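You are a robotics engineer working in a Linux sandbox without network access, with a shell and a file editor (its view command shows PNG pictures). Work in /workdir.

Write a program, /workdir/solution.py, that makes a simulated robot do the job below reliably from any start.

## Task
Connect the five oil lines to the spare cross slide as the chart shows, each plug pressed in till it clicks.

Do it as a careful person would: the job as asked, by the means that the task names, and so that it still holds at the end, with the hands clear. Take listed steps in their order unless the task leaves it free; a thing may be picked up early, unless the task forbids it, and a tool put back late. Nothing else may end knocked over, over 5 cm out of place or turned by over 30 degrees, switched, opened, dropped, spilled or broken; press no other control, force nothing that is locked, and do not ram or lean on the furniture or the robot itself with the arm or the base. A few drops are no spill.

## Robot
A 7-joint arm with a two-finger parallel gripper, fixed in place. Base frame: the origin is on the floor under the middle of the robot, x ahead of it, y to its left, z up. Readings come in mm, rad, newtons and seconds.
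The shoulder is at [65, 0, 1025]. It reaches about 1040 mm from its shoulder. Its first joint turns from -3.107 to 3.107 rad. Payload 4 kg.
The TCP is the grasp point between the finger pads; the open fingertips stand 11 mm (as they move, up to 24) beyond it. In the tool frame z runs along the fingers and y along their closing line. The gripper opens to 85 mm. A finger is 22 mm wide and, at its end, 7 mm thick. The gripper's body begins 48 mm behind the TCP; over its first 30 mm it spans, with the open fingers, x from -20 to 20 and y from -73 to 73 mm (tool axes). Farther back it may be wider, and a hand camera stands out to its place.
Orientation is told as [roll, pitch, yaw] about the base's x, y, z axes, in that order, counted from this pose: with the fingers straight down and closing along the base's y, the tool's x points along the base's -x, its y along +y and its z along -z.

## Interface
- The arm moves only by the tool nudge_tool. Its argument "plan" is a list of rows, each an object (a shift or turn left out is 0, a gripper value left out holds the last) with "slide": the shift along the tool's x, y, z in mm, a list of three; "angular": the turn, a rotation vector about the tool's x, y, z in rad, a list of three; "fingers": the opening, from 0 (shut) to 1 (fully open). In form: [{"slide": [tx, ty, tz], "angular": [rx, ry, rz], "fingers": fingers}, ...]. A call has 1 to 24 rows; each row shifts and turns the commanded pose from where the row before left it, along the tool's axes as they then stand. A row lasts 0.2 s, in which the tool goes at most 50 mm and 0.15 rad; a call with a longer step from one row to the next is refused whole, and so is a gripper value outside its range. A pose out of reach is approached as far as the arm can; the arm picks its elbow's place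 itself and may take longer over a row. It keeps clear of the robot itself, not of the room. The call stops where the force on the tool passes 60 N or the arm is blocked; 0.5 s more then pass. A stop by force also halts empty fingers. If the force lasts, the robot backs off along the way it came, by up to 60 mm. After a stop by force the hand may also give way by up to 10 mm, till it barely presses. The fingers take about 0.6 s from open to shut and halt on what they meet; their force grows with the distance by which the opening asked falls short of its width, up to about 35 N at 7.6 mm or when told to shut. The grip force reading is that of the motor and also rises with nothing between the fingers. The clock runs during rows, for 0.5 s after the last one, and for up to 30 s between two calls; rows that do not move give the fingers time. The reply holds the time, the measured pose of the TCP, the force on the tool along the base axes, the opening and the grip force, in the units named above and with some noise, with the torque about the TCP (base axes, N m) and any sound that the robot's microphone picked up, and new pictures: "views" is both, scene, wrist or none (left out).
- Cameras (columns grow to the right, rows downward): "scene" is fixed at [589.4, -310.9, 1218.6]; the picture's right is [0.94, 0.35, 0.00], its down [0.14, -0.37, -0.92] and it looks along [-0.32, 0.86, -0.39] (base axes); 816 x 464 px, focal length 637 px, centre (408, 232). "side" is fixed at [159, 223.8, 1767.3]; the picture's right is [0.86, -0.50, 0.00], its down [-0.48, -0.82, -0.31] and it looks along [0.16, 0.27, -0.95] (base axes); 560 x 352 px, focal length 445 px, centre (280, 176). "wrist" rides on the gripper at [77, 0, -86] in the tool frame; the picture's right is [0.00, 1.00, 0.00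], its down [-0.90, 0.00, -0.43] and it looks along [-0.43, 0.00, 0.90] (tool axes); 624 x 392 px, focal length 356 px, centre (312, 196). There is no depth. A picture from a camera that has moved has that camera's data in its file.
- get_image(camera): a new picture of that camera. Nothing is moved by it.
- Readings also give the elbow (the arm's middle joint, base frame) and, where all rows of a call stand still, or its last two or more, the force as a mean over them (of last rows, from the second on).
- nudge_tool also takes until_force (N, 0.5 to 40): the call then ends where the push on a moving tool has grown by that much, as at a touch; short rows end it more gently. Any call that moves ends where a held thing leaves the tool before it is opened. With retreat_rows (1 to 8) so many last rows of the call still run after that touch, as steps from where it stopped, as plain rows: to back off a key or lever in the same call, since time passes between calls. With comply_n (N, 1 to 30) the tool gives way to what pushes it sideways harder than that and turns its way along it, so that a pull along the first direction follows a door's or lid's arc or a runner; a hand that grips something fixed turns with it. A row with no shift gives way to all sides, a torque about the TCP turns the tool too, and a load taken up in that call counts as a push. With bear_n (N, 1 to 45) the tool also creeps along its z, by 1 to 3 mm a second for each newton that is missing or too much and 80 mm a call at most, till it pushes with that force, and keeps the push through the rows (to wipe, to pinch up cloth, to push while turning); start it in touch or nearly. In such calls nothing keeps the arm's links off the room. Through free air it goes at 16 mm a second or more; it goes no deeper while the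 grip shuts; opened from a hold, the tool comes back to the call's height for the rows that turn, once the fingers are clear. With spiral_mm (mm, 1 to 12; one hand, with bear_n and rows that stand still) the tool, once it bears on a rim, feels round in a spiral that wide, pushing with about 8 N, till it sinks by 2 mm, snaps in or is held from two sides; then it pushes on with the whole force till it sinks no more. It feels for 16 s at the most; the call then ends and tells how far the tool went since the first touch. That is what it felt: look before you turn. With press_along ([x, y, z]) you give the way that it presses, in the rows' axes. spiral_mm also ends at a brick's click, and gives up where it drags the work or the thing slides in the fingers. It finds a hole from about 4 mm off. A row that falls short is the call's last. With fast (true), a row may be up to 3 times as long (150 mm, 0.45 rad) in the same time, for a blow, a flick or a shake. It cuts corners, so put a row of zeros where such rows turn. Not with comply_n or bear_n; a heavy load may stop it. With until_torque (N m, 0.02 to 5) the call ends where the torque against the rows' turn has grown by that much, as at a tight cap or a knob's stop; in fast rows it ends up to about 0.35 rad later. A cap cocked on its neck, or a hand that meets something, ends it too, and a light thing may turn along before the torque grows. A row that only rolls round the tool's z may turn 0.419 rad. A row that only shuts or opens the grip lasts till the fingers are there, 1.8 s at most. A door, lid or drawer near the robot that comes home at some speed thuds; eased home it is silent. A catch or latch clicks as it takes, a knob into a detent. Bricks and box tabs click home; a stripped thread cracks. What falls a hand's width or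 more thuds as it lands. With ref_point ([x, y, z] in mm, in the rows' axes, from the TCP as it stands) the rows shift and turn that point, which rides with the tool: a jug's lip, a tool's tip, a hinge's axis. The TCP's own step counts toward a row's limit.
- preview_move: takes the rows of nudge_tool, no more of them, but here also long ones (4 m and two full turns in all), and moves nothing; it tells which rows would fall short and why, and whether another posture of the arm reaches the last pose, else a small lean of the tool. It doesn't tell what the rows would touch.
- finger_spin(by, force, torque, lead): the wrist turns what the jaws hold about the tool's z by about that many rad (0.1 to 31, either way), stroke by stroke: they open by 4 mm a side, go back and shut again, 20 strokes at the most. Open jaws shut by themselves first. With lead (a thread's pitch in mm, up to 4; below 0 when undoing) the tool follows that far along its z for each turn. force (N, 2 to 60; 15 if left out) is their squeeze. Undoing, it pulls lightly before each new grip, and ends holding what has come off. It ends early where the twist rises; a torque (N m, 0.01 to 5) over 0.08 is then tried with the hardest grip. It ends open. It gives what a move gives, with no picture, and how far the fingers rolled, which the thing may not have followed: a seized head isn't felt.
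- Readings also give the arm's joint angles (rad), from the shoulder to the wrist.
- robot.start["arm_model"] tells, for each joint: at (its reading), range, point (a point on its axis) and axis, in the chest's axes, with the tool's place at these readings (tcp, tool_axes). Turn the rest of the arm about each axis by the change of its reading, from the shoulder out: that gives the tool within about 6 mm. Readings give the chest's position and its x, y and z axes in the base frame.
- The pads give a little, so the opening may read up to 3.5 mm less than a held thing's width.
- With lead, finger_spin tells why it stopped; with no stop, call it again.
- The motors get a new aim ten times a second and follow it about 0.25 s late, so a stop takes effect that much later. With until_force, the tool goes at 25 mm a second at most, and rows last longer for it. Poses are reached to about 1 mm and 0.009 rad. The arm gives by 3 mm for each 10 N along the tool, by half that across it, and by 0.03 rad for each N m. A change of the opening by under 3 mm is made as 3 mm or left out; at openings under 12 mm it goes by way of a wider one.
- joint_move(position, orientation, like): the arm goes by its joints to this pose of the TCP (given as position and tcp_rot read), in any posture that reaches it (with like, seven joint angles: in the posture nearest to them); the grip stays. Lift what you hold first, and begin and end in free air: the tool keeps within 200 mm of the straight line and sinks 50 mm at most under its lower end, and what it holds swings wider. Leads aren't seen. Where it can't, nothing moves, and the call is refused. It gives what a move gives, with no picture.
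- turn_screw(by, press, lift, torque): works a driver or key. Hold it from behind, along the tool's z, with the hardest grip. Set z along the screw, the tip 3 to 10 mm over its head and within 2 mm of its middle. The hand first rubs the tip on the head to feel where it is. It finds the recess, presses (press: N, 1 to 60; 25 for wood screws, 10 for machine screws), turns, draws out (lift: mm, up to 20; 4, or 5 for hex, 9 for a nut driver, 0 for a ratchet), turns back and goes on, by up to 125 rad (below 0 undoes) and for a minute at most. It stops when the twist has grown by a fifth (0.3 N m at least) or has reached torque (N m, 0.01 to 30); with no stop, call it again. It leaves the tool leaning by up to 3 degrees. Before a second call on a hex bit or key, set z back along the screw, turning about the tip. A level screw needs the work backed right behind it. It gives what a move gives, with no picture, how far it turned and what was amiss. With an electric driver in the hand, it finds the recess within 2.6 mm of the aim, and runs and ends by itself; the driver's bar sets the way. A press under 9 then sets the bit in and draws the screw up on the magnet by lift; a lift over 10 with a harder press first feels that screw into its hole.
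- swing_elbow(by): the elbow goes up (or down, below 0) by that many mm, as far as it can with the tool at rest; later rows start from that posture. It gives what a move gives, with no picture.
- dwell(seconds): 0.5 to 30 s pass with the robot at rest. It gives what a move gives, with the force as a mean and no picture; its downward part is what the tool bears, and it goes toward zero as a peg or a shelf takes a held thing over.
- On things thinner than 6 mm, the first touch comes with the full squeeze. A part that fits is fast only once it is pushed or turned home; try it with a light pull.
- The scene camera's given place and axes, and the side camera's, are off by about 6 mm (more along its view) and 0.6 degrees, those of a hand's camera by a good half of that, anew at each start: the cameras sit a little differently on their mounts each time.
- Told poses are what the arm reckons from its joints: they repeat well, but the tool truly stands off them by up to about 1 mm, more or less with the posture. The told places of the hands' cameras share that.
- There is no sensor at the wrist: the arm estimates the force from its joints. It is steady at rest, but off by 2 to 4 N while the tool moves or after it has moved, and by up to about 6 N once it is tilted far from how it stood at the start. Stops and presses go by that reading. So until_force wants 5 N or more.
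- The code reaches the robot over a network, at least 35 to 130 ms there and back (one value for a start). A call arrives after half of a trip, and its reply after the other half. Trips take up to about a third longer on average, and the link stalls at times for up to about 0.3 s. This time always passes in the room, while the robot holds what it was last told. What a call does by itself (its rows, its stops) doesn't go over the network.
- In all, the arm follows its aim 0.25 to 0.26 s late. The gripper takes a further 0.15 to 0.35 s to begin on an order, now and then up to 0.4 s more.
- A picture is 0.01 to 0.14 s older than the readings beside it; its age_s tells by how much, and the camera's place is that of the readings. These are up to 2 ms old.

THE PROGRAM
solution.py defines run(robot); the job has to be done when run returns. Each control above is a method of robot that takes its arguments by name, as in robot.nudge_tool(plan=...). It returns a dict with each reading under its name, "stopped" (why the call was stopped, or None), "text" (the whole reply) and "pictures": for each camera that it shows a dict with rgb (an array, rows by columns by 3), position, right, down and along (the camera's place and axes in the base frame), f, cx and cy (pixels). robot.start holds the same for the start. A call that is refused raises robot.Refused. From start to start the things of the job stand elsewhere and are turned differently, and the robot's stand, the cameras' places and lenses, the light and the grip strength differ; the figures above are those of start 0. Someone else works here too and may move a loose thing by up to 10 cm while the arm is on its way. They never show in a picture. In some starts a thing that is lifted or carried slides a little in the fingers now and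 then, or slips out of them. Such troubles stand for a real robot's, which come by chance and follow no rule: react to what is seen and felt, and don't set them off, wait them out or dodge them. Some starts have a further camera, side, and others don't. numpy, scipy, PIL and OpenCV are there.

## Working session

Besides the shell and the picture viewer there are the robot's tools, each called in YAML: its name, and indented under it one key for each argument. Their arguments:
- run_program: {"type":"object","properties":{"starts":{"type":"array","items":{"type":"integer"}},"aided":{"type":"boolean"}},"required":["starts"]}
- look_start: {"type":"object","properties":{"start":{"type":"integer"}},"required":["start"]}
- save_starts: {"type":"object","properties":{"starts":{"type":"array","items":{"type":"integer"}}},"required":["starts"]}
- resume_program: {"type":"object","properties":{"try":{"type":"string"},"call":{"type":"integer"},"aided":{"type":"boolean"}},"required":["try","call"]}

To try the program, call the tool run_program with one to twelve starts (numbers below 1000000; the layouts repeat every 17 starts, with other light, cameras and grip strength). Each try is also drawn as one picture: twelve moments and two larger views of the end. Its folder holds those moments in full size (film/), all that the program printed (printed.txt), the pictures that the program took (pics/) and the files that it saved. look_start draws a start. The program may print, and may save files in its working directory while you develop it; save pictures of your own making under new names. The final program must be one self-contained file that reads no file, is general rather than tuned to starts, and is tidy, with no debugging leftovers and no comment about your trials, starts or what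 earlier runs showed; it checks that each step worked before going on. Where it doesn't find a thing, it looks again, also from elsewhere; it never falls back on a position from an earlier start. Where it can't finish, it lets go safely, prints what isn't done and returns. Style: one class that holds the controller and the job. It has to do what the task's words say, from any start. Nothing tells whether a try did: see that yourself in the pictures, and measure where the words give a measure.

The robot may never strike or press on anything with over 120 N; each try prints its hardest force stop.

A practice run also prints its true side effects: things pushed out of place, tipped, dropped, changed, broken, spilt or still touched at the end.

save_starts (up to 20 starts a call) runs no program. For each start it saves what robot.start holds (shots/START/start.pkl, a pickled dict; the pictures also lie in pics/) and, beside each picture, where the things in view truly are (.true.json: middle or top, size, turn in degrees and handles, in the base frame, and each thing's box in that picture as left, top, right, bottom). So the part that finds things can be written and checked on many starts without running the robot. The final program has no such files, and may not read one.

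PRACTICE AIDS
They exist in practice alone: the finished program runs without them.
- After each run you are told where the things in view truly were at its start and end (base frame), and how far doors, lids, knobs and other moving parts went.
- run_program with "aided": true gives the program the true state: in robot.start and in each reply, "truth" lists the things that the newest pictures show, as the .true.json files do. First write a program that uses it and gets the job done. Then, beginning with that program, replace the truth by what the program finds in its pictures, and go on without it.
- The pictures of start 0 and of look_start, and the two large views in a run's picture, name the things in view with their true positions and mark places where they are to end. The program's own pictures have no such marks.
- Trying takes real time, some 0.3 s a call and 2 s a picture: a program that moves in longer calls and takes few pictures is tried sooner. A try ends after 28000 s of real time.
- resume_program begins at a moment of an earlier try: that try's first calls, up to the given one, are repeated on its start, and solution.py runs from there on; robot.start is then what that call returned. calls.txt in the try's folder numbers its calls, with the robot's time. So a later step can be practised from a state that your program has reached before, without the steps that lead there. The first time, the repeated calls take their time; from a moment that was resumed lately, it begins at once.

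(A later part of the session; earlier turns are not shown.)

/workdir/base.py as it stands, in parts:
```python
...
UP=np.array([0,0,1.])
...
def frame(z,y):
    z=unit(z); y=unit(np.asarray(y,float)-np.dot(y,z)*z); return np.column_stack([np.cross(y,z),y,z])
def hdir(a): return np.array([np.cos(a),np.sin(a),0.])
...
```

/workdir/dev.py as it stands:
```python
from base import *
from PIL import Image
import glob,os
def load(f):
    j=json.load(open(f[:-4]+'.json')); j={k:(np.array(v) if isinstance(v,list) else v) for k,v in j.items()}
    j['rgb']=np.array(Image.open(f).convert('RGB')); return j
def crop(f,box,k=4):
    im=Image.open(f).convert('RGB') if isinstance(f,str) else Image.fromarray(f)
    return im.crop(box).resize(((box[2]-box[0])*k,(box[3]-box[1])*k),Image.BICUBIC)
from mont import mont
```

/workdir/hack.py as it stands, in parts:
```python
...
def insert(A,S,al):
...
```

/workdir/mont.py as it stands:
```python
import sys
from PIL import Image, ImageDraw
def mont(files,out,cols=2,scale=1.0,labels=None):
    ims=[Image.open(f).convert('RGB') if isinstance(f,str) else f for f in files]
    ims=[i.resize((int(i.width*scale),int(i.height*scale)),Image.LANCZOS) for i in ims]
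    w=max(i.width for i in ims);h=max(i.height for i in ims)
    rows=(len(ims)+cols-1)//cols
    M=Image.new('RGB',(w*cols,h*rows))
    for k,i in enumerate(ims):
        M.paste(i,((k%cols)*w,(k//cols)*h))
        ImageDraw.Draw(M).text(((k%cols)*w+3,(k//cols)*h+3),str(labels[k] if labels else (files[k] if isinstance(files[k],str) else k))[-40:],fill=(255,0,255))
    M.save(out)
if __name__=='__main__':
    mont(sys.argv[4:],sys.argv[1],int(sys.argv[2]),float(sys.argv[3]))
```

View /workdir/start0/pics/000_scene.png

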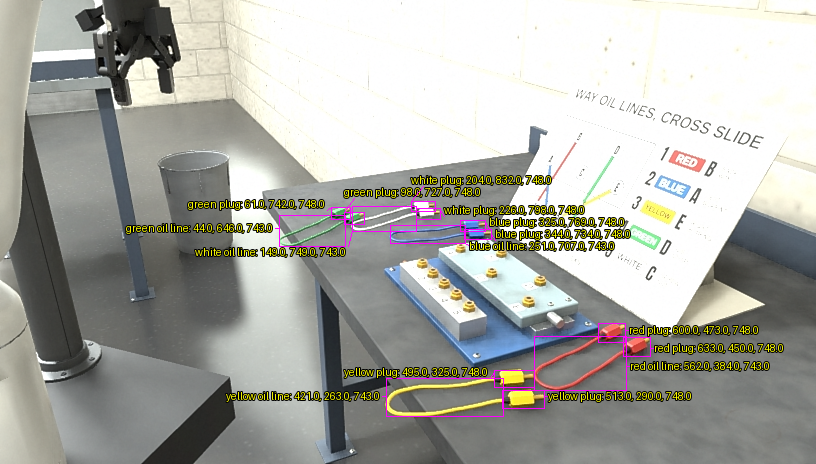

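```bash
cd /workdir && cat > t5.py <<'EOF'
from dev import *
pl=pickle.load(open('plates.pkl','rb'))
for s in range(17):
    d=pickle.load(open(f'shots/{s}/start.pkl','rb'))
    T={}
    for f in glob.glob(f'shots/{s}/pics/*.true.json'):
        j=json.load(open(f)); j=j if isinstance(j,list) else j.get('things',j)
        for t in j: T[(t['name'],tuple(t.get('centre',t.get('top',[0]))))]=t
    x,y,a=pl[s]; u=hdir(a); v=np.cross(UP,u); o=np.array([x,y,0])
    out=[]
    for (n,c),t in sorted(T.items()):
        if 'plug' in n: out.append(f"{n[0]}{(np.array(c)-o)@u:.0f},{(np.array(c)-o)@v:.0f}")
        elif 'chart' in n: ch=t
    print(s,d['chest position'],d['position'],' '.join(out))
print(ch); print(d['arm_model']); print(d.keys())
EOF
python3 t5.py
```

```text
0 [0.1, 0.1, 1024.9] [-100.2, 441.6, 1034.1] b-241,190 b-203,178 g-409,-16 g-372,-0 r162,174 r202,181 w-371,149 w-332,141 y193,-5 y230,-17
1 [0.1, 0.0, 1025.0] [459.0, 25.5, 1037.9] b-230,120 b-190,117 g-323,246 g-292,222 r286,184 r322,166 w-327,43 w-291,26 y238,37 y275,53
2 [0.0, 0.1, 1024.5] [84.7, 451.5, 1009.0] b-202,89 b-164,77 g-295,202 g-264,225 r354,19 r387,41 w-330,50 w-293,37 y217,3 y254,-11
3 [0.1, -0.1, 1024.7] [477.3, 260.2, 1037.6] b-237,24 b-198,30 g-395,171 g-363,194 r210,204 r249,209 w-335,53 w-295,50 y150,64 y189,57
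4 [-0.1, -0.1, 1024.8] [66.8, 439.1, 1029.3] b-222,-15 b-184,-3 g-304,185 g-271,208 r320,66 r354,87 w-317,53 w-277,48 y194,67 y235,65
5 [0.1, -0.1, 1024.9] [-74.6, 454.0, 1032.7] b-207,12 b-167,11 g-322,221 g-282,223 r291,184 r326,164 w-292,148 w-256,128 y166,79 y203,62
6 [0.0, -0.1, 1024.8] [272.3, 349.9, 998.5] b-225,154 b-191,133 g-420,-2 g-386,18 r194,182 r234,190 w-306,81 w-267,77 y190,59 y229,56
7 [-0.1, -0.0, 1024.8] [106.3, 445.7, 1067.6] b-185,22 b-148,10 g-433,-12 g-397,-29 r262,206 r302,203 w-314,61 w-277,78 y180,19 y219,26
8 [-0.0, 0.1, 1024.9] [368.8, 260.3, 1033.3] b-213,93 b-173,91 g-458,24 g-419,33 r324,-9 r363,-1 w-343,190 w-305,201 y211,-7 y242,-31
9 [-0.1, 0.1, 1024.9] [370.2, 273.2, 1083.5] b-208,89 b-180,85 g-445,-2 g-407,11 r324,188 r361,173 w-309,122 w-276,146 y187,161 y227,163
10 [0.1, -0.0, 1024.7] [232.1, 397.2, 1053.7] b-201,143 b-162,144 g-411,17 g-380,41 r316,156 r352,139 w-311,159 w-278,137 y171,26 y211,22
11 [0.0, 0.1, 1024.6] [427.1, 169.9, 1064.9] b-223,82 b-182,80 g-453,78 g-412,78 r182,240 r218,256 w-348,55 w-309,62 y158,24 y199,24
12 [-0.1, 0.3, 1024.6] [209.3, 365.6, 1003.8] b-196,91 b-158,104 g-438,133 g-400,121 r340,21 r379,30 w-298,170 w-259,172 y163,21 y198,40
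13 [0.0, 0.0, 1024.8] [277.4, 364.4, 1046.8] b-254,204 b-214,210 g-436,99 g-400,81 r310,22 r348,8 w-323,71 w-284,69 y213,162 y254,164
14 [-0.1, -0.0, 1024.7] [-59.7, 416.6, 1068.6] b-243,13 b-204,12 g-452,177 g-417,197 r315,120 r355,115 w-329,158 w-295,156 y190,105 y224,85
15 [-0.1, 0.0, 1024.8] [251.1, 384.6, 1073.6] b-194,179 b-162,161 g-414,201 g-374,205 r333,164 r368,144 w-297,209 w-259,224 y192,29 y231,27
16 [-0.1, 0.0, 1024.9] [465.8, 59.1, 1044.7] b-220,120 b-185,106 g-441,100 g-402,88 r317,84 r354,70 w-315,137 w-287,131 y174,84 y211,97
{'name': 'oil line chart', 'centre': [546.0, 603.0, 873.0], 'size': [420.0, 193.0, 265.0], 'yaw': -26.0, 'tilt': 0, 'foot_top_z': [740.0, 1005.0], 'box': [168, 107, 381, 306]}
{'at': [-0.57055, 0.43424, -1.05994, 1.54339, 0.3824, 1.38911, 2.62218], 'range': [[-3.05433, 3.05433], [-2.19911, 2.19911], [-3.05433, 3.05433], [0.03491, 2.53073], [-3.05433, 3.05433], [-2.04204, 2.04204], [-3.05433, 3.05433]], 'point': [[60.0, 0.0, -128.4], [57.1, -4.5, 0.0], [128.1, -57.7, 190.9], [200.1, -100.2, 384.0], [375.5, 6.9, 348.7], [465.8, 58.8, 329.6], [465.7, 58.9, 162.1]], 'axis': [[0.0, 0.0, 1.0], [0.5401, 0.8416, 0.0], [-0.3541, 0.2272, -0.9072], [-0.4019, 0.8389, 0.367], [-0.8538, -0.4882, 0.1808], [-0.4964, 0.8681, 0.0], [0.0001, 0.0001, 1.0]], 'slides': [False, False, False, False, False, False, False], 'tcp': [465.7, 58.9, 20.1], 'tool_axes': [[-1.0, 0.0, 0.0001], [0.0, 1.0, -0.0001], [-0.0001, -0.0001, -1.0]]}
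dict_keys(['stopped', 'text', 'clock', 'position', 'tcp_rot', 'contact_force', 'wrist_torque', 'opening', 'grip_force', 'joint angles', 'elbow', 'chest position', 'chest axes', 'pictures', 'arm_model'])
```

```bash
cd /workdir && mkdir -p parts old && mv e?.py hack.py t4.py old/ 2>/dev/null
cat > parts/00_head.py <<'EOF'
"""Connects five oil lines between a manifold and a cross slide. Units: mm, rad, N."""
from itertools import product
from types import SimpleNamespace

import cv2
import numpy as np
from scipy import ndimage
from scipy.optimize import least_squares
from scipy.spatial.transform import Rotation

# The chart: each line's colour, its port on the manifold and its port on the slide.
CHART = {'red': '1B', 'blue': '2A', 'yellow': '3E', 'green': '4D', 'white': '5C'}

# Plate frame: origin on the bench under port 3, u from port 1 to port 5, v toward the slide.
PORTS = {'1': (-72, 0), '2': (-36, 0), '3': (0, 0), '4': (36, 0), '5': (72, 0),
         'A': (-95, 80), 'B': (-52, 130), 'C': (0, 80), 'D': (52, 130), 'E': (95, 80)}
RIM = 49.0  # height of the sockets' rims over the bench
BENCH_GUESS = 740.0

UP = np.array([0.0, 0.0, 1.0])
TOOL_DOWN = np.diag([-1.0, 1.0, -1.0])
CAMERA_PLACE = np.array([77.0, 0.0, -86.0])
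CAMERA_AXES = np.array([[0, -0.902, -0.4318], [1, 0, 0], [0, -0.4318, 0.902]])
UPPER_ARM, FOREARM, WRIST_TO_TCP = 421.0, 314.4, 309.5


def unit(v):
    v = np.asarray(v, float)
    return v / np.linalg.norm(v, axis=-1, keepdims=True)


def dot(a, b):
    return np.sum(a * b, axis=-1)


def wrap(angle):
    return (angle + np.pi) % (2 * np.pi) - np.pi


def level(azimuth):
    """The horizontal unit vector with this azimuth."""
    return np.stack([np.cos(azimuth), np.sin(azimuth), np.zeros_like(azimuth, float)], -1)


def azimuth_of(v):
    return np.arctan2(v[..., 1], v[..., 0])


def turn(vector):
    return Rotation.from_rotvec(vector).as_matrix()


def project(view, points):
    """Pixel places (pixel centres at whole numbers) of points in the base frame."""
    p = (points - view.place) @ view.axes
    return view.f * p[..., :2] / np.maximum(p[..., 2:], 1.0) + view.centre


def on_plane(view, pixels, z):
    """Where the rays through these pixels meet the horizontal plane at height z."""
    p = (np.asarray(pixels, float) - view.centre) / view.f
    ray = p @ view.axes[:, :2].T + view.axes[:, 2]
    return view.place + ray * (z - view.place[2]) / np.minimum(ray[..., 2:], -1e-6)


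def sample(image, pixels):
    """The image's values at pixel places of any shape; zero outside the picture."""
    flat = pixels.reshape(-1, pixels.shape[-2], 2).astype(np.float32)
    values = cv2.remap(image, flat, None, cv2.INTER_LINEAR)
    return values.reshape(pixels.shape[:-1] + image.shape[2:])


EOF
cat > parts/10_arm.py <<'EOF'
class OilLineJob:
    """The arm's controller, the picture analysis and the job itself."""

    def __init__(self, robot):
        self.robot = robot
        self.clicked = False
        self.note(robot.start)
        model = robot.start['arm_model']
        self.shoulder = robot.start['chest position'] + np.array(
            [*model['point'][0][:2], model['point'][1][2]])
        self.limits = np.array(model['range'])
        self.mount_error = np.zeros(6)
        self.origin = np.array([0.0, 0.0, BENCH_GUESS])
        self.plate_axes = np.eye(3)

    # ------------------------------------------------------------------ arm

    def note(self, reply):
        """Keeps a reply's readings and tells whether its call ran to the end."""
        self.reply = reply
        self.pos = np.array(reply['position'], float)
        self.rot = Rotation.from_euler('xyz', reply['tcp_rot']).as_matrix() @ TOOL_DOWN
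        self.joints = np.array(reply['joint angles'], float)
        self.force = np.array(reply['contact_force'], float)
        self.clicked |= 'snap' in str(reply.get('heard')) or 'click' in str(reply.get('heard'))
        return not reply['stopped'] and not any(key.startswith('out of reach') for key in reply)

    def rows_through(self, poses, step, angle):
        """Rows that lead from the present pose through these (position, rotation) pairs."""
        rows, pos, rot = [], self.pos, self.rot
        for goal, goal_rot in poses:
            spin = Rotation.from_matrix(rot.T @ goal_rot).as_rotvec()
            count = int(max(np.linalg.norm(goal - pos) / step, np.linalg.norm(spin) / angle)) + 1
            for i in range(count):
                slide = (goal - pos) @ rot @ turn(spin * i / count) / count
                rows.append({'slide': slide.tolist(), 'angular': (spin / count).tolist()})
            pos, rot = goal, goal_rot
        return rows

    def send(self, rows, **options):
        return all(self.note(self.robot.nudge_tool(plan=rows[i:i + 24], **options))
                   for i in range(0, len(rows), 24))

    def move(self, *poses, step=40.0, angle=0.14, opening=None, **options):
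        rows = self.rows_through(poses, step, angle)
        if opening is not None:
            rows[0]['fingers'] = opening / 85
        return self.send(rows, **options)

    def shift(self, offset, step=20.0, **options):
        return self.move((self.pos + offset, self.rot), step=step, **options)

    def set_fingers(self, opening):
        self.send([{'fingers': opening / 85}])

    def in_reach(self, *poses):
        rows = self.rows_through(poses, 4000.0, 7.0)
        return 'every row is in reach' in self.robot.preview_move(plan=rows)['text']

    def posture(self, pos, rot):
        """Joint angles, elbow up and wrist pitched forward, for tool poses of any batch shape."""
        tool_x, tool_z = rot[..., 0], rot[..., 2]
        wrist = pos - WRIST_TO_TCP * tool_z - self.shoulder
        azimuth, span = azimuth_of(wrist), np.linalg.norm(wrist, axis=-1)
        elbow = np.arccos(np.clip((span ** 2 - UPPER_ARM ** 2 - FOREARM ** 2)
                                  / (2 * UPPER_ARM * FOREARM), -1, 1))
        lean = np.arccos(wrist[..., 2] / span) - np.arctan2(
            FOREARM * np.sin(elbow), UPPER_ARM + FOREARM * np.cos(elbow))
        forearm = (level(azimuth) * np.sin(lean + elbow)[..., None]
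                   + UP * np.cos(lean + elbow)[..., None])
        side = level(azimuth + np.pi / 2)
        hinge = unit(np.cross(forearm, tool_z) + 1e-6 * side)
        roll = -np.arctan2(dot(np.cross(side, hinge), forearm), dot(side, hinge))
        pitch = np.arccos(np.clip(dot(forearm, tool_z), -1, 1))
        rest_x = np.cross(tool_z, hinge)
        spin = -np.arctan2(dot(np.cross(rest_x, tool_x), tool_z), dot(rest_x, tool_x))
        return np.stack([azimuth, lean, 0 * lean, elbow, roll, pitch, spin], -1)

    def best_posture(self, pos, rot):
        """Start joints for a path of poses, and the margin that it keeps from the joints' limits."""
        path = self.posture(pos, rot)
        best = None
        for flip in (0, 1):
            joints = path.copy()
            joints[:, 5] *= 1 - 2 * flip
            joints[:, [4, 6]] = np.unwrap(wrap(path[:, [4, 6]] + np.pi * flip), axis=0)
            margin = np.minimum(joints - self.limits[:, 0], self.limits[:, 1] - joints).min(0)
            rank = margin.min() + 0.05 * margin[[4, 6]].min()
            if best is None or rank > best[0]:
                best = rank, joints[0], margin.min()
        return best[1:]

    def rise(self):
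        """Lifts the empty hand till it can swing over everything on the bench."""
        height = self.origin[2] + 270 + WRIST_TO_TCP * (1 + self.rot[2, 2])
        if self.pos[2] < height - 15:
            self.shift(UP * (height - self.pos[2]), step=40.0)

    def swing_to(self, pos, rot, joints):
        """Goes by the joints to a pose high over the bench; tells whether it got there."""
        angles = Rotation.from_matrix(rot @ TOOL_DOWN).as_euler('xyz')
        try:
            return self.note(self.robot.joint_move(
                position=pos.tolist(), orientation=angles.tolist(), like=joints.tolist()))
        except self.robot.Refused:
            return False

    def travel(self, pos, rot, joints=None):
        """Takes the empty hand to a pose from above, in a posture near the given joints."""
        over = np.array([*pos[:2], max(pos[2], self.origin[2] + 270 + WRIST_TO_TCP * (1 + rot[2, 2]))])
        if joints is None:
            joints = self.best_posture(over[None], rot[None])[0]
        self.rise()
        if not self.swing_to(over, rot, joints):
            azimuth = azimuth_of(over - self.shoulder)
            home = self.shoulder + 430 * level(azimuth) + 60 * UP
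            upright = turn(UP * (azimuth + np.pi)) @ TOOL_DOWN
            self.swing_to(home, upright, self.posture(home, upright))
            if not self.swing_to(over, rot, joints):
                return False
        return self.move((pos, rot))

EOF
python3 - <<'EOF'
import sys; sys.path.insert(0,'/workdir')
exec(open('parts/00_head.py').read()+open('parts/10_arm.py').read())
import pickle
for s in range(0,17,2):
    d=pickle.load(open(f'shots/{s}/start.pkl','rb'))
    J=OilLineJob(SimpleNamespace(start=d)); print(J.joints.round(2),J.posture(J.pos,J.rot).round(2), J.rot[:,0].round(2), np.array(d['pictures']['wrist']['position']-J.pos)@J.rot)
print(J.rot.T@np.column_stack([d['pictures']['wrist'][k] for k in ('right','down','along')]), d['pictures']['wrist'].keys())
EOF
```

```text
[ 1.57  0.45 -0.55  1.38  0.23  1.37  1.02] [1.92 0.4  0.   1.4  0.   1.35 1.22] [-1.  0.  0.] [ 77.4   0.4 -85. ]
[ 1.48  0.38 -0.06  1.51  0.02  1.25  1.61] [1.52 0.37 0.   1.52 0.   1.25 1.63] [-1.  0.  0.] [ 77.4   0.2 -85.4]
[ 1.54  0.33 -0.02  1.51  0.01  1.3   1.58] [1.56 0.33 0.   1.51 0.   1.3  1.59] [-1.  0.  0.] [ 77.3   0.  -85.1]
[ 1.02  0.29 -0.    1.68  0.    1.18  2.12] [1.03 0.29 0.   1.68 0.   1.18 2.12] [-1.  0.  0.] [ 76.5  -0.4 -85. ]
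[ 0.52  0.26 -0.23  1.61  0.06  1.28  2.38] [ 0.7   0.25  0.    1.61 -0.    1.28  2.44] [-1.  0.  0.] [ 77.17084589   0.7        -85.3458291 ]
[1.16 0.3  0.   1.47 0.   1.37 1.99] [ 1.16  0.3   0.    1.47 -0.    1.36  1.98] [-1. -0. -0.] [ 76.4002562    0.20000038 -85.3997708 ]
[ 1.16  0.25 -0.02  1.71  0.    1.18  1.95] [1.18 0.25 0.   1.71 0.   1.18 1.96] [-1.  0.  0.] [ 76.499847   -0.1529999 -85.3      ]
[ 1.56  0.33 -0.41  1.42  0.13  1.42  1.17] [1.85 0.3  0.   1.43 0.   1.41 1.29] [-1. -0. -0.] [ 77.21580676  -0.2453993  -84.87725823]
[-0.57  0.44 -1.06  1.54  0.38  1.39  2.62] [0.14 0.25 0.   1.57 0.   1.32 3.  ] [-1.  0.  0.] [ 76.2   0.2 -85.2]
[[ 1.400e-03 -9.031e-01 -4.295e-01]
 [ 1.000e+00  1.500e-03  3.000e-04]
 [ 4.000e-04 -4.295e-01  9.031e-01]] dict_keys(['position', 'right', 'down', 'along', 'f', 'cx', 'cy', 'age_s', 'rgb'])
```

```bash
cd /workdir && cat > parts/20_cam.py <<'EOF'
    # -------------------------------------------------------------- cameras

    def view_of(self, picture):
        """A picture with its colour cast taken out, and the geometry of its camera."""
        image = picture['rgb'].astype(np.float32) / 255
        pixels = image[::3, ::3].reshape(-1, 3)
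        high, low = pixels.max(1), pixels.min(1)
        grey = pixels[(high > 0.12) & (high < 0.92) & (high - low < 0.3 * high)]
        if len(grey) > 100:
            image /= np.median(grey / grey.mean(1, keepdims=True), 0)
        axes = np.column_stack([picture[key] for key in ('right', 'down', 'along')])
        return SimpleNamespace(image=image, place=np.array(picture['position'], float), axes=axes,
                               f=picture['f'], centre=np.array([picture['cx'], picture['cy']]) - 0.5)

    @staticmethod
    def remounted(view, error):
        """The view as seen from where the hand camera really sits."""
        return SimpleNamespace(**{**vars(view), 'place': view.place + view.axes @ error[:3],
                                  'axes': view.axes @ turn(error[3:])})

    def snapshot(self):
        picture = self.robot.get_image(camera='wrist')['pictures']['wrist']
        return self.remounted(self.view_of(picture), self.mount_error)

    def look(self, target, distance, left=0.0, outward=0.0, spin=0.0):
        """A view of the target from above, the line of sight leaning to the left and outward."""
        azimuth = azimuth_of(target - self.shoulder)
        along = unit(left * level(azimuth + np.pi / 2) + outward * level(azimuth) - UP)
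        down = unit(np.cross(along, level(azimuth + spin - np.pi / 2)))
        rot = np.column_stack([np.cross(down, along), down, along]) @ CAMERA_AXES.T
        pose = target - distance * along - rot @ CAMERA_PLACE, rot
        nearby = self.rot[2, 2] < -0.6 and self.pos[2] > pose[0][2] - 70
        if not (nearby and self.in_reach(pose) and self.move(pose, opening=85)):
            self.travel(*pose)
        return self.snapshot()

    # ---------------------------------------------------------------- plate

    def at(self, u, v, height=0.0):
        return self.origin + self.plate_axes @ [u, v, height]

    def rim(self, port):
        return self.at(*PORTS[port], RIM)

    def match_ports(self, view):
        """Fits the pattern of the ten sockets to a view's brass spots: (score, port 3, heading)."""
        hsv = cv2.cvtColor(cv2.GaussianBlur(view.image, (0, 0), 0.8), cv2.COLOR_RGB2HSV)
        brass = (abs(hsv[..., 0] - 40) < 15) & (hsv[..., 1] > 0.35) & (hsv[..., 2] > 0.15)
        _, _, stats, centres = cv2.connectedComponentsWithStats(brass.astype(np.uint8))
        spots = on_plane(view, centres[1:], self.origin[2] + RIM - 4)
        scale = (spots - view.place) @ view.axes[:, 2] / view.f
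        size = stats[1:, 2:4].max(1) * scale
        spots = spots[(size > 7) & (size < 36) & (stats[1:, 4] * scale ** 2 > 40)
                      & (np.hypot(*spots.T[:2]) < 1200)][:60]
        spots = spots[:, 0] + 1j * spots[:, 1]
        pattern = np.array([complex(*place) for place in PORTS.values()])
        best = 0.0, None, None
        for a, b in zip(*np.nonzero(np.triu(abs(pattern[:, None] - pattern) > 70))):
            factors = (spots - spots[:, None]) / (pattern[b] - pattern[a])
            for i, j in np.argwhere(abs(abs(factors) - 1) < 0.12):
                placed = spots[i] + factors[i, j] * (pattern - pattern[a])
                score = np.clip(1 - (abs(placed[:, None] - spots).min(1) / 12) ** 2, 0, 1).sum()
                if score > best[0]:
                    best = score, placed[2], np.angle(factors[i, j])
        return best

    def place_plate(self, views):
        """Takes the plate's place from the view that shows its sockets best, if any does."""
        score, port, heading = max(map(self.match_ports, views), key=lambda match: match[0])
        if score > 5.5:
            self.origin[:2] = port.real, port.imag
            self.plate_axes = turn(UP * heading)
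        return score > 5.5

    @staticmethod
    def bore_pixel(view, guess):
        """The pixel at the middle of the socket's bore near this point, or None."""
        steps = np.arange(-14, 14.01, 0.25)
        x, y = np.meshgrid(steps, steps)
        points = guess + np.stack([x, y, 0 * x], -1)
        patch = sample(view.image, project(view, points))
        brass = np.clip(patch[..., :2].mean(-1) - patch[..., 2], 0, None)
        brass = np.clip(brass / max(np.percentile(brass, 85), 0.05), 0, 1)
        radius = np.hypot(x, y)[28:-28, 28:-28]
        ring, hole = (radius > 5) & (radius < 7), radius < 3.6
        fit = cv2.filter2D(brass, -1, ring / ring.sum() - hole / hole.sum())[28:-28, 28:-28]
        if fit.max() < 0.45:
            return None
        weight = np.clip(fit - 0.8 * fit.max(), 0, None)
        return project(view, np.average(points[28:-28, 28:-28], (0, 1), weight))

    def adjust(self, views):
        """Solves for the plate's pose and the hand camera's mounting from the sockets' bores."""
        pattern = np.array([(*place, RIM) for place in PORTS.values()])
        seen = [(view, port, self.bore_pixel(self.remounted(view, self.mount_error),
                                             self.origin + self.plate_axes @ port))
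                for view in views for port in pattern]
        seen = [entry for entry in seen if entry[2] is not None]

        def misfit(x):
            pixels = [project(self.remounted(view, x[4:]), x[:3] + turn(UP * x[3]) @ port) - pixel
                      for view, port, pixel in seen]
            return np.concatenate([np.ravel(pixels) / 0.5, x[4:7] / 3, x[7:] / 0.007])

        start = np.r_[self.origin, azimuth_of(self.plate_axes[:, 0]), self.mount_error]
        fit = least_squares(misfit, start, loss='soft_l1', x_scale='jac')
        if len(seen) < 5 * len(views) or np.median(abs(fit.fun)) > 2:
            return False
        self.origin, self.plate_axes, self.mount_error = fit.x[:3], turn(UP * fit.x[3]), fit.x[4:]
        return True

    def find_plate(self):
        """Finds the sockets, coarsely in any view and then exactly with the hand camera."""
        found = self.place_plate(map(self.view_of, self.robot.start['pictures'].values()))
        for azimuth in np.radians([45, 0, 90, -45, 135, -90]):
            spot = self.at(0, 60) if found else np.array([0, 0, BENCH_GUESS]) + 550 * level(azimuth)
            self.mount_error = np.zeros(6)
            view = self.look(spot, 400)
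            found = self.place_plate([view])
            if found and self.adjust([view]):
                views = [self.look(self.at(0, 55, RIM), 250, *lean) for lean in (
                    (0.5, 0.1, 0), (0.1, 0, 0.9), (0, 0.45, 0), (-0.1, 0, -0.9), (-0.5, 0.1, 0))]
                views = [self.remounted(view, -self.mount_error) for view in views] + [view]
                if self.adjust(views) and self.adjust(views):
                    return
        raise RuntimeError('the plate with the sockets was not found')

EOF
cat > parts/90_dbg.py <<'EOF'


import pickle, time
class Spy:
    def __init__(s, robot): s.r = robot; s.start = robot.start; s.Refused = robot.Refused; s.log = []; s.n = 0; s.npic=0
    def __getattr__(s, name):
        def call(**kw):
            r = getattr(s.r, name)(**kw); s.n += 1; s.last = r
            if name == 'get_image': s.npic += 1
            if name != 'preview_move' and name != 'get_image':
                short = [k for k in r if k.startswith('out of')]
                if r.get('stopped') or short or r.get('heard'): print('   !', s.n, name, r.get('heard') or '', (r.get('stopped') or '')[:70], 'SHORT' if short else '', r['position'], r['contact_force'], np.round(r['joint angles'], 1) if short else '')
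            return r
        return call
EOF
cat > e6.py <<'EOF'
def run(robot):
    S=Spy(robot); J=OilLineJob(S); out={'views':[]}
    snap=J.snapshot
    def snapshot():
        v=snap(); out['views'].append(dict(tag=tag,pic=S.last['pictures']['wrist'],truth=S.last.get('truth'),joints=J.joints)); return v
    J.snapshot=snapshot; tag='plate'
    J.find_plate(); print(J.origin.round(1),np.degrees(azimuth_of(J.plate_axes[:,0])).round(2),J.mount_error.round(4),J.reply['clock'])
    out.update(origin=J.origin,axes=J.plate_axes,mount=J.mount_error)
    tag='wide'
    for u in (-330,280): J.look(J.at(u,90),520)
    T={(t['name'],tuple(t['centre'])) for v in out['views'] for t in v['truth'] if 'plug' in t['name']}
    for c in ('white','green','blue','yellow','red')[int(J.origin[0])%2::2]+('white',)*(int(J.origin[0])%2):
        P=np.mean([p for n,p in T if c in n],0); tag=c
        for lean in ((0.42,0.1),(-0.42,0.1)): J.look(P,330,*lean)
    pickle.dump(out,open('survey.pkl','wb')); print(J.reply['clock'],S.n)
EOF
cat > build.sh <<'EOF'
#!/bin/bash
cat parts/[0-8]*.py > job.py
cat job.py parts/90_dbg.py $1 > solution.py
EOF
chmod +x build.sh; ./build.sh e6.py
```

```text
(no output)
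```

run_program:
  starts: [0,1]
  aided: true

```text
start 0: the program ran to its end; ended at 57 s after 43 calls; force stops 0; side effects: none; picture: runs/013_start0/film.png
truly, at the start (base frame, mm): red oil line middle [562.0, 384.0, 743.0]; red plug middle [600.0, 473.0, 748.0], turned -35.0 degrees; red plug middle [633.0, 450.0, 748.0], turned -35.0 degrees; blue oil line middle [251.0, 707.0, 743.0]; blue plug middle [325.0, 769.0, 748.0], turned -62.0 degrees; blue plug middle [344.0, 734.0, 748.0], turned -62.0 degrees; yellow oil line middle [421.0, 263.0, 743.0]; yellow plug middle [495.0, 325.0, 748.0], turned -62.0 degrees; yellow plug middle [513.0, 290.0, 748.0], turned -62.0 degrees; green oil line middle [44.0, 646.0, 743.0]; green plug middle [61.0, 742.0, 748.0], turned -22.0 degrees; green plug middle [98.0, 727.0, 748.0], turned -22.0 degrees; white oil line middle [149.0, 749.0, 743.0]; white plug middle [204.0, 832.0, 748.0], turned -57.0 degrees; white plug middle [226.0, 798.0, 748.0], turned -57.0 degrees
truly, at the end (base frame, mm): red oil line middle [562.0, 384.0, 743.0]; red plug middle [600.0, 473.0, 748.0], turned -35.0 degrees; red plug middle [633.0, 450.0, 748.0], turned -35.0 degrees; blue oil line middle [251.0, 707.0, 743.0]; blue plug middle [325.0, 769.0, 748.0], turned -62.0 degrees; blue plug middle [344.0, 734.0, 748.0], turned -62.0 degrees; yellow oil line middle [421.0, 263.0, 743.0]; yellow plug middle [495.0, 325.0, 748.0], turned -62.0 degrees; yellow plug middle [513.0, 290.0, 748.0], turned -62.0 degrees; green oil line middle [44.0, 646.0, 743.0]; green plug middle [61.0, 742.0, 748.0], turned -22.0 degrees; green plug middle [98.0, 727.0, 748.0], turned -22.0 degrees; white oil line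 middle [149.0, 749.0, 743.0]; white plug middle [204.0, 832.0, 748.0], turned -57.0 degrees; white plug middle [226.0, 798.0, 748.0], turned -57.0 degrees
[363.4 461.9 739.6] -44.87 [-4.2740e-01  3.0006e+00 -1.9604e+00  1.7000e-03  6.0000e-04 -2.1000e-03] 15.4
56.5 43

start 1: the program ran to its end; ended at 61 s after 45 calls; force stops 0; side effects: none; picture: runs/013_start1/film.png
truly, at the start (base frame, mm): red oil line middle [638.0, 181.0, 751.0]; red plug middle [721.0, 229.0, 748.0], turned -71.0 degrees; red plug middle [734.0, 191.0, 748.0], turned -71.0 degrees; blue oil line middle [250.0, 468.0, 743.0]; blue plug middle [308.0, 545.0, 748.0], turned -49.0 degrees; blue plug middle [335.0, 515.0, 748.0], turned -49.0 degrees; yellow oil line middle [567.0, 63.0, 743.0]; yellow plug middle [584.0, 158.0, 748.0], turned -22.0 degrees; yellow plug middle [621.0, 143.0, 748.0], turned -22.0 degrees; green oil line middle [239.0, 665.0, 743.0]; green plug middle [330.0, 700.0, 748.0], turned -81.0 degrees; green plug middle [336.0, 661.0, 748.0], turned -81.0 degrees; white oil line middle [103.0, 507.0, 743.0]; white plug middle [185.0, 558.0, 748.0], turned -70.0 degrees; white plug middle [199.0, 520.0, 748.0], turned -70.0 degrees
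truly, at the end (base frame, mm): red oil line middle [638.0, 181.0, 751.0]; red plug middle [721.0, 229.0, 748.0], turned -71.0 degrees; red plug middle [734.0, 191.0, 748.0], turned -71.0 degrees; blue oil line middle [250.0, 468.0, 743.0]; blue plug middle [308.0, 545.0, 748.0], turned -49.0 degrees; blue plug middle [335.0, 515.0, 748.0], turned -49.0 degrees; yellow oil line middle [567.0, 63.0, 743.0]; yellow plug middle [584.0, 158.0, 748.0], turned -22.0 degrees; yellow plug middle [621.0, 143.0, 748.0], turned -22.0 degrees; green oil line middle [239.0, 665.0, 743.0]; green plug middle [330.0, 700.0, 748.0], turned -81.0 degrees; green plug middle [336.0, 661.0, 748.0], turned -81.0 degrees; white oil line middle [103.0, 507.0, 743.0]; white plug middle [185.0, 558.0, 748.0], turned -70.0 degrees; white plug middle [199.0, 520.0, 748.0], turned -70.0 degrees
   ! 13 nudge_tool   SHORT [369.4, 264.7, 989.9] [1.5, -0.7, -0.2] [ 0.2 -0.  -0.5  2.5  0.1 -0.2 -0. ]
[397.9 285.6 739. ] -44.73 [-2.8096 -0.1199  4.6392  0.0074  0.0062 -0.0055] 22.2
61.1 45
```

```bash
cd /workdir; ls runs/013_start1 runs/013_start1/pics | head -60; python3 mont.py tmp/m1.png 4 0.62 runs/013_start1/pics/*wrist.png
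```

```text
runs/013_start1:
calls.txt
film
film.png
pics
printed.txt
solution.py
survey.pkl

runs/013_start1/pics:
000_scene.json
000_scene.png
000_side.json
000_side.png
000_wrist.json
000_wrist.png
003_wrist.json
003_wrist.png
007_wrist.json
007_wrist.png
010_wrist.json
010_wrist.png
016_wrist.json
016_wrist.png
020_wrist.json
020_wrist.png
023_wrist.json
023_wrist.png
028_wrist.json
028_wrist.png
031_wrist.json
031_wrist.png
035_wrist.json
035_wrist.png
038_wrist.json
038_wrist.png
042_wrist.json
042_wrist.png
045_wrist.json
045_wrist.png
049_wrist.json
049_wrist.png
053_wrist.json
053_wrist.png
```

View /workdir/tmp/m1.png

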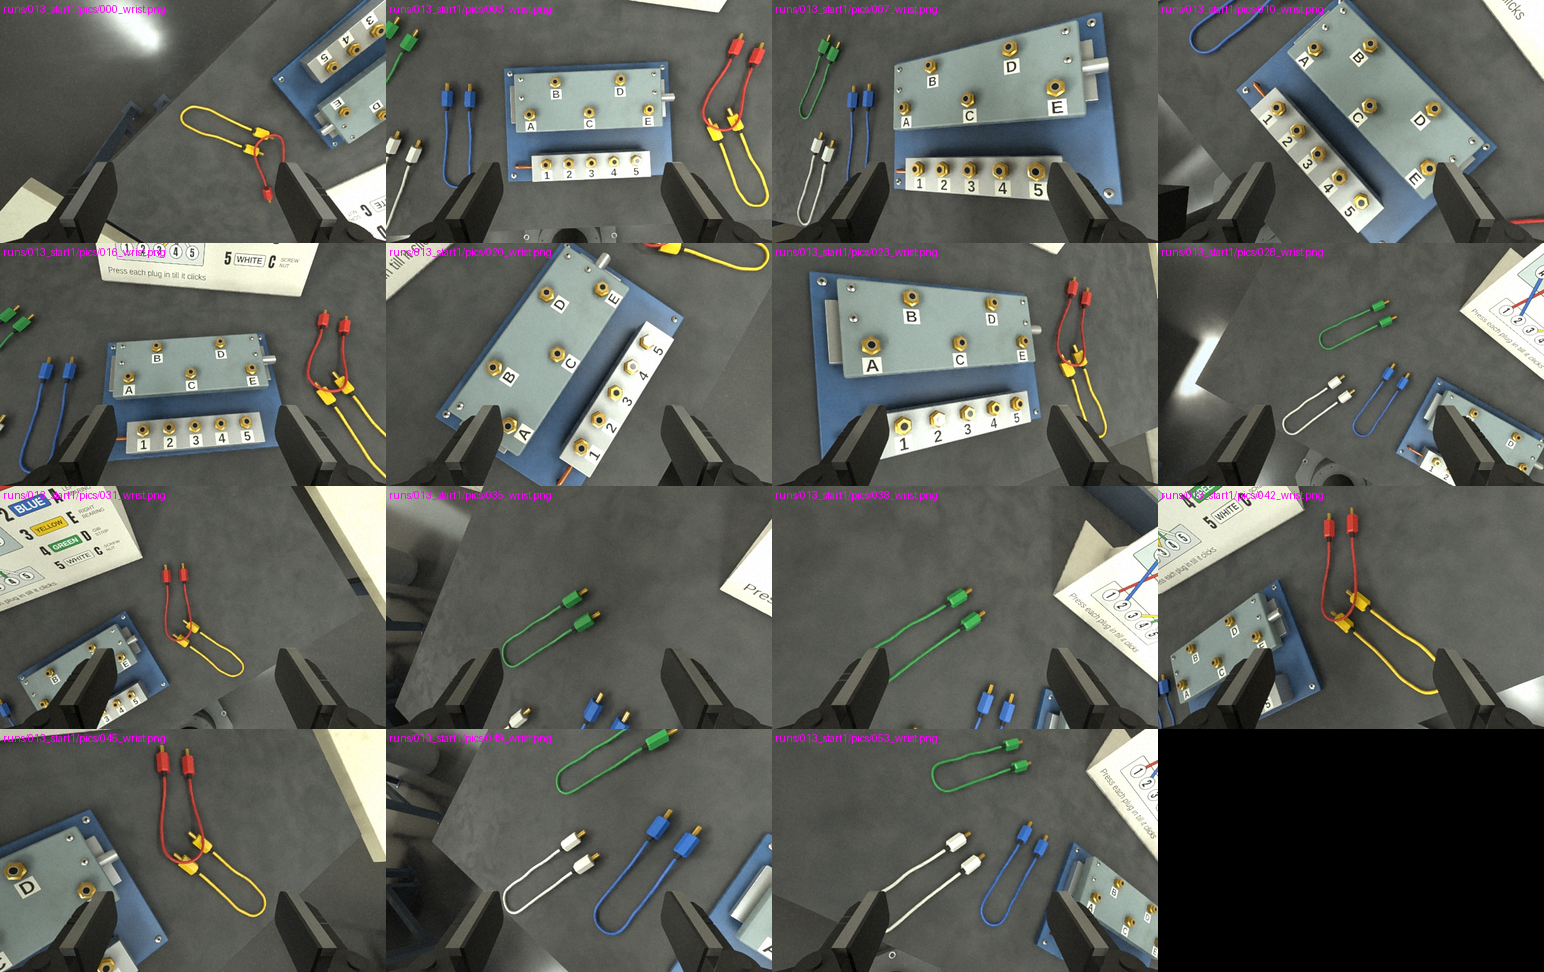

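```bash
cd /workdir
python3 - <<'EOF'
s=open('parts/20_cam.py').read()
old=s[s.index("        along = unit(left"):s.index("        nearby =")]
new='''        for extra in (0, -0.15, 0.15, -0.3, 0.3, 0.5, 0.8):
            along = unit(left * level(azimuth + np.pi / 2) + (outward + extra) * level(azimuth) - UP)
            down = unit(np.cross(along, level(azimuth + spin - np.pi / 2)))
            rot = np.column_stack([np.cross(down, along), down, along]) @ CAMERA_AXES.T
            pose = target - distance * along - rot @ CAMERA_PLACE, rot
            if self.best_posture(pose[0][None], rot[None])[1] > 0.15:
                break
'''
open('parts/20_cam.py','w').write(s.replace(old,new))
EOF
./build.sh e6.py
```

```text
(no output)
```

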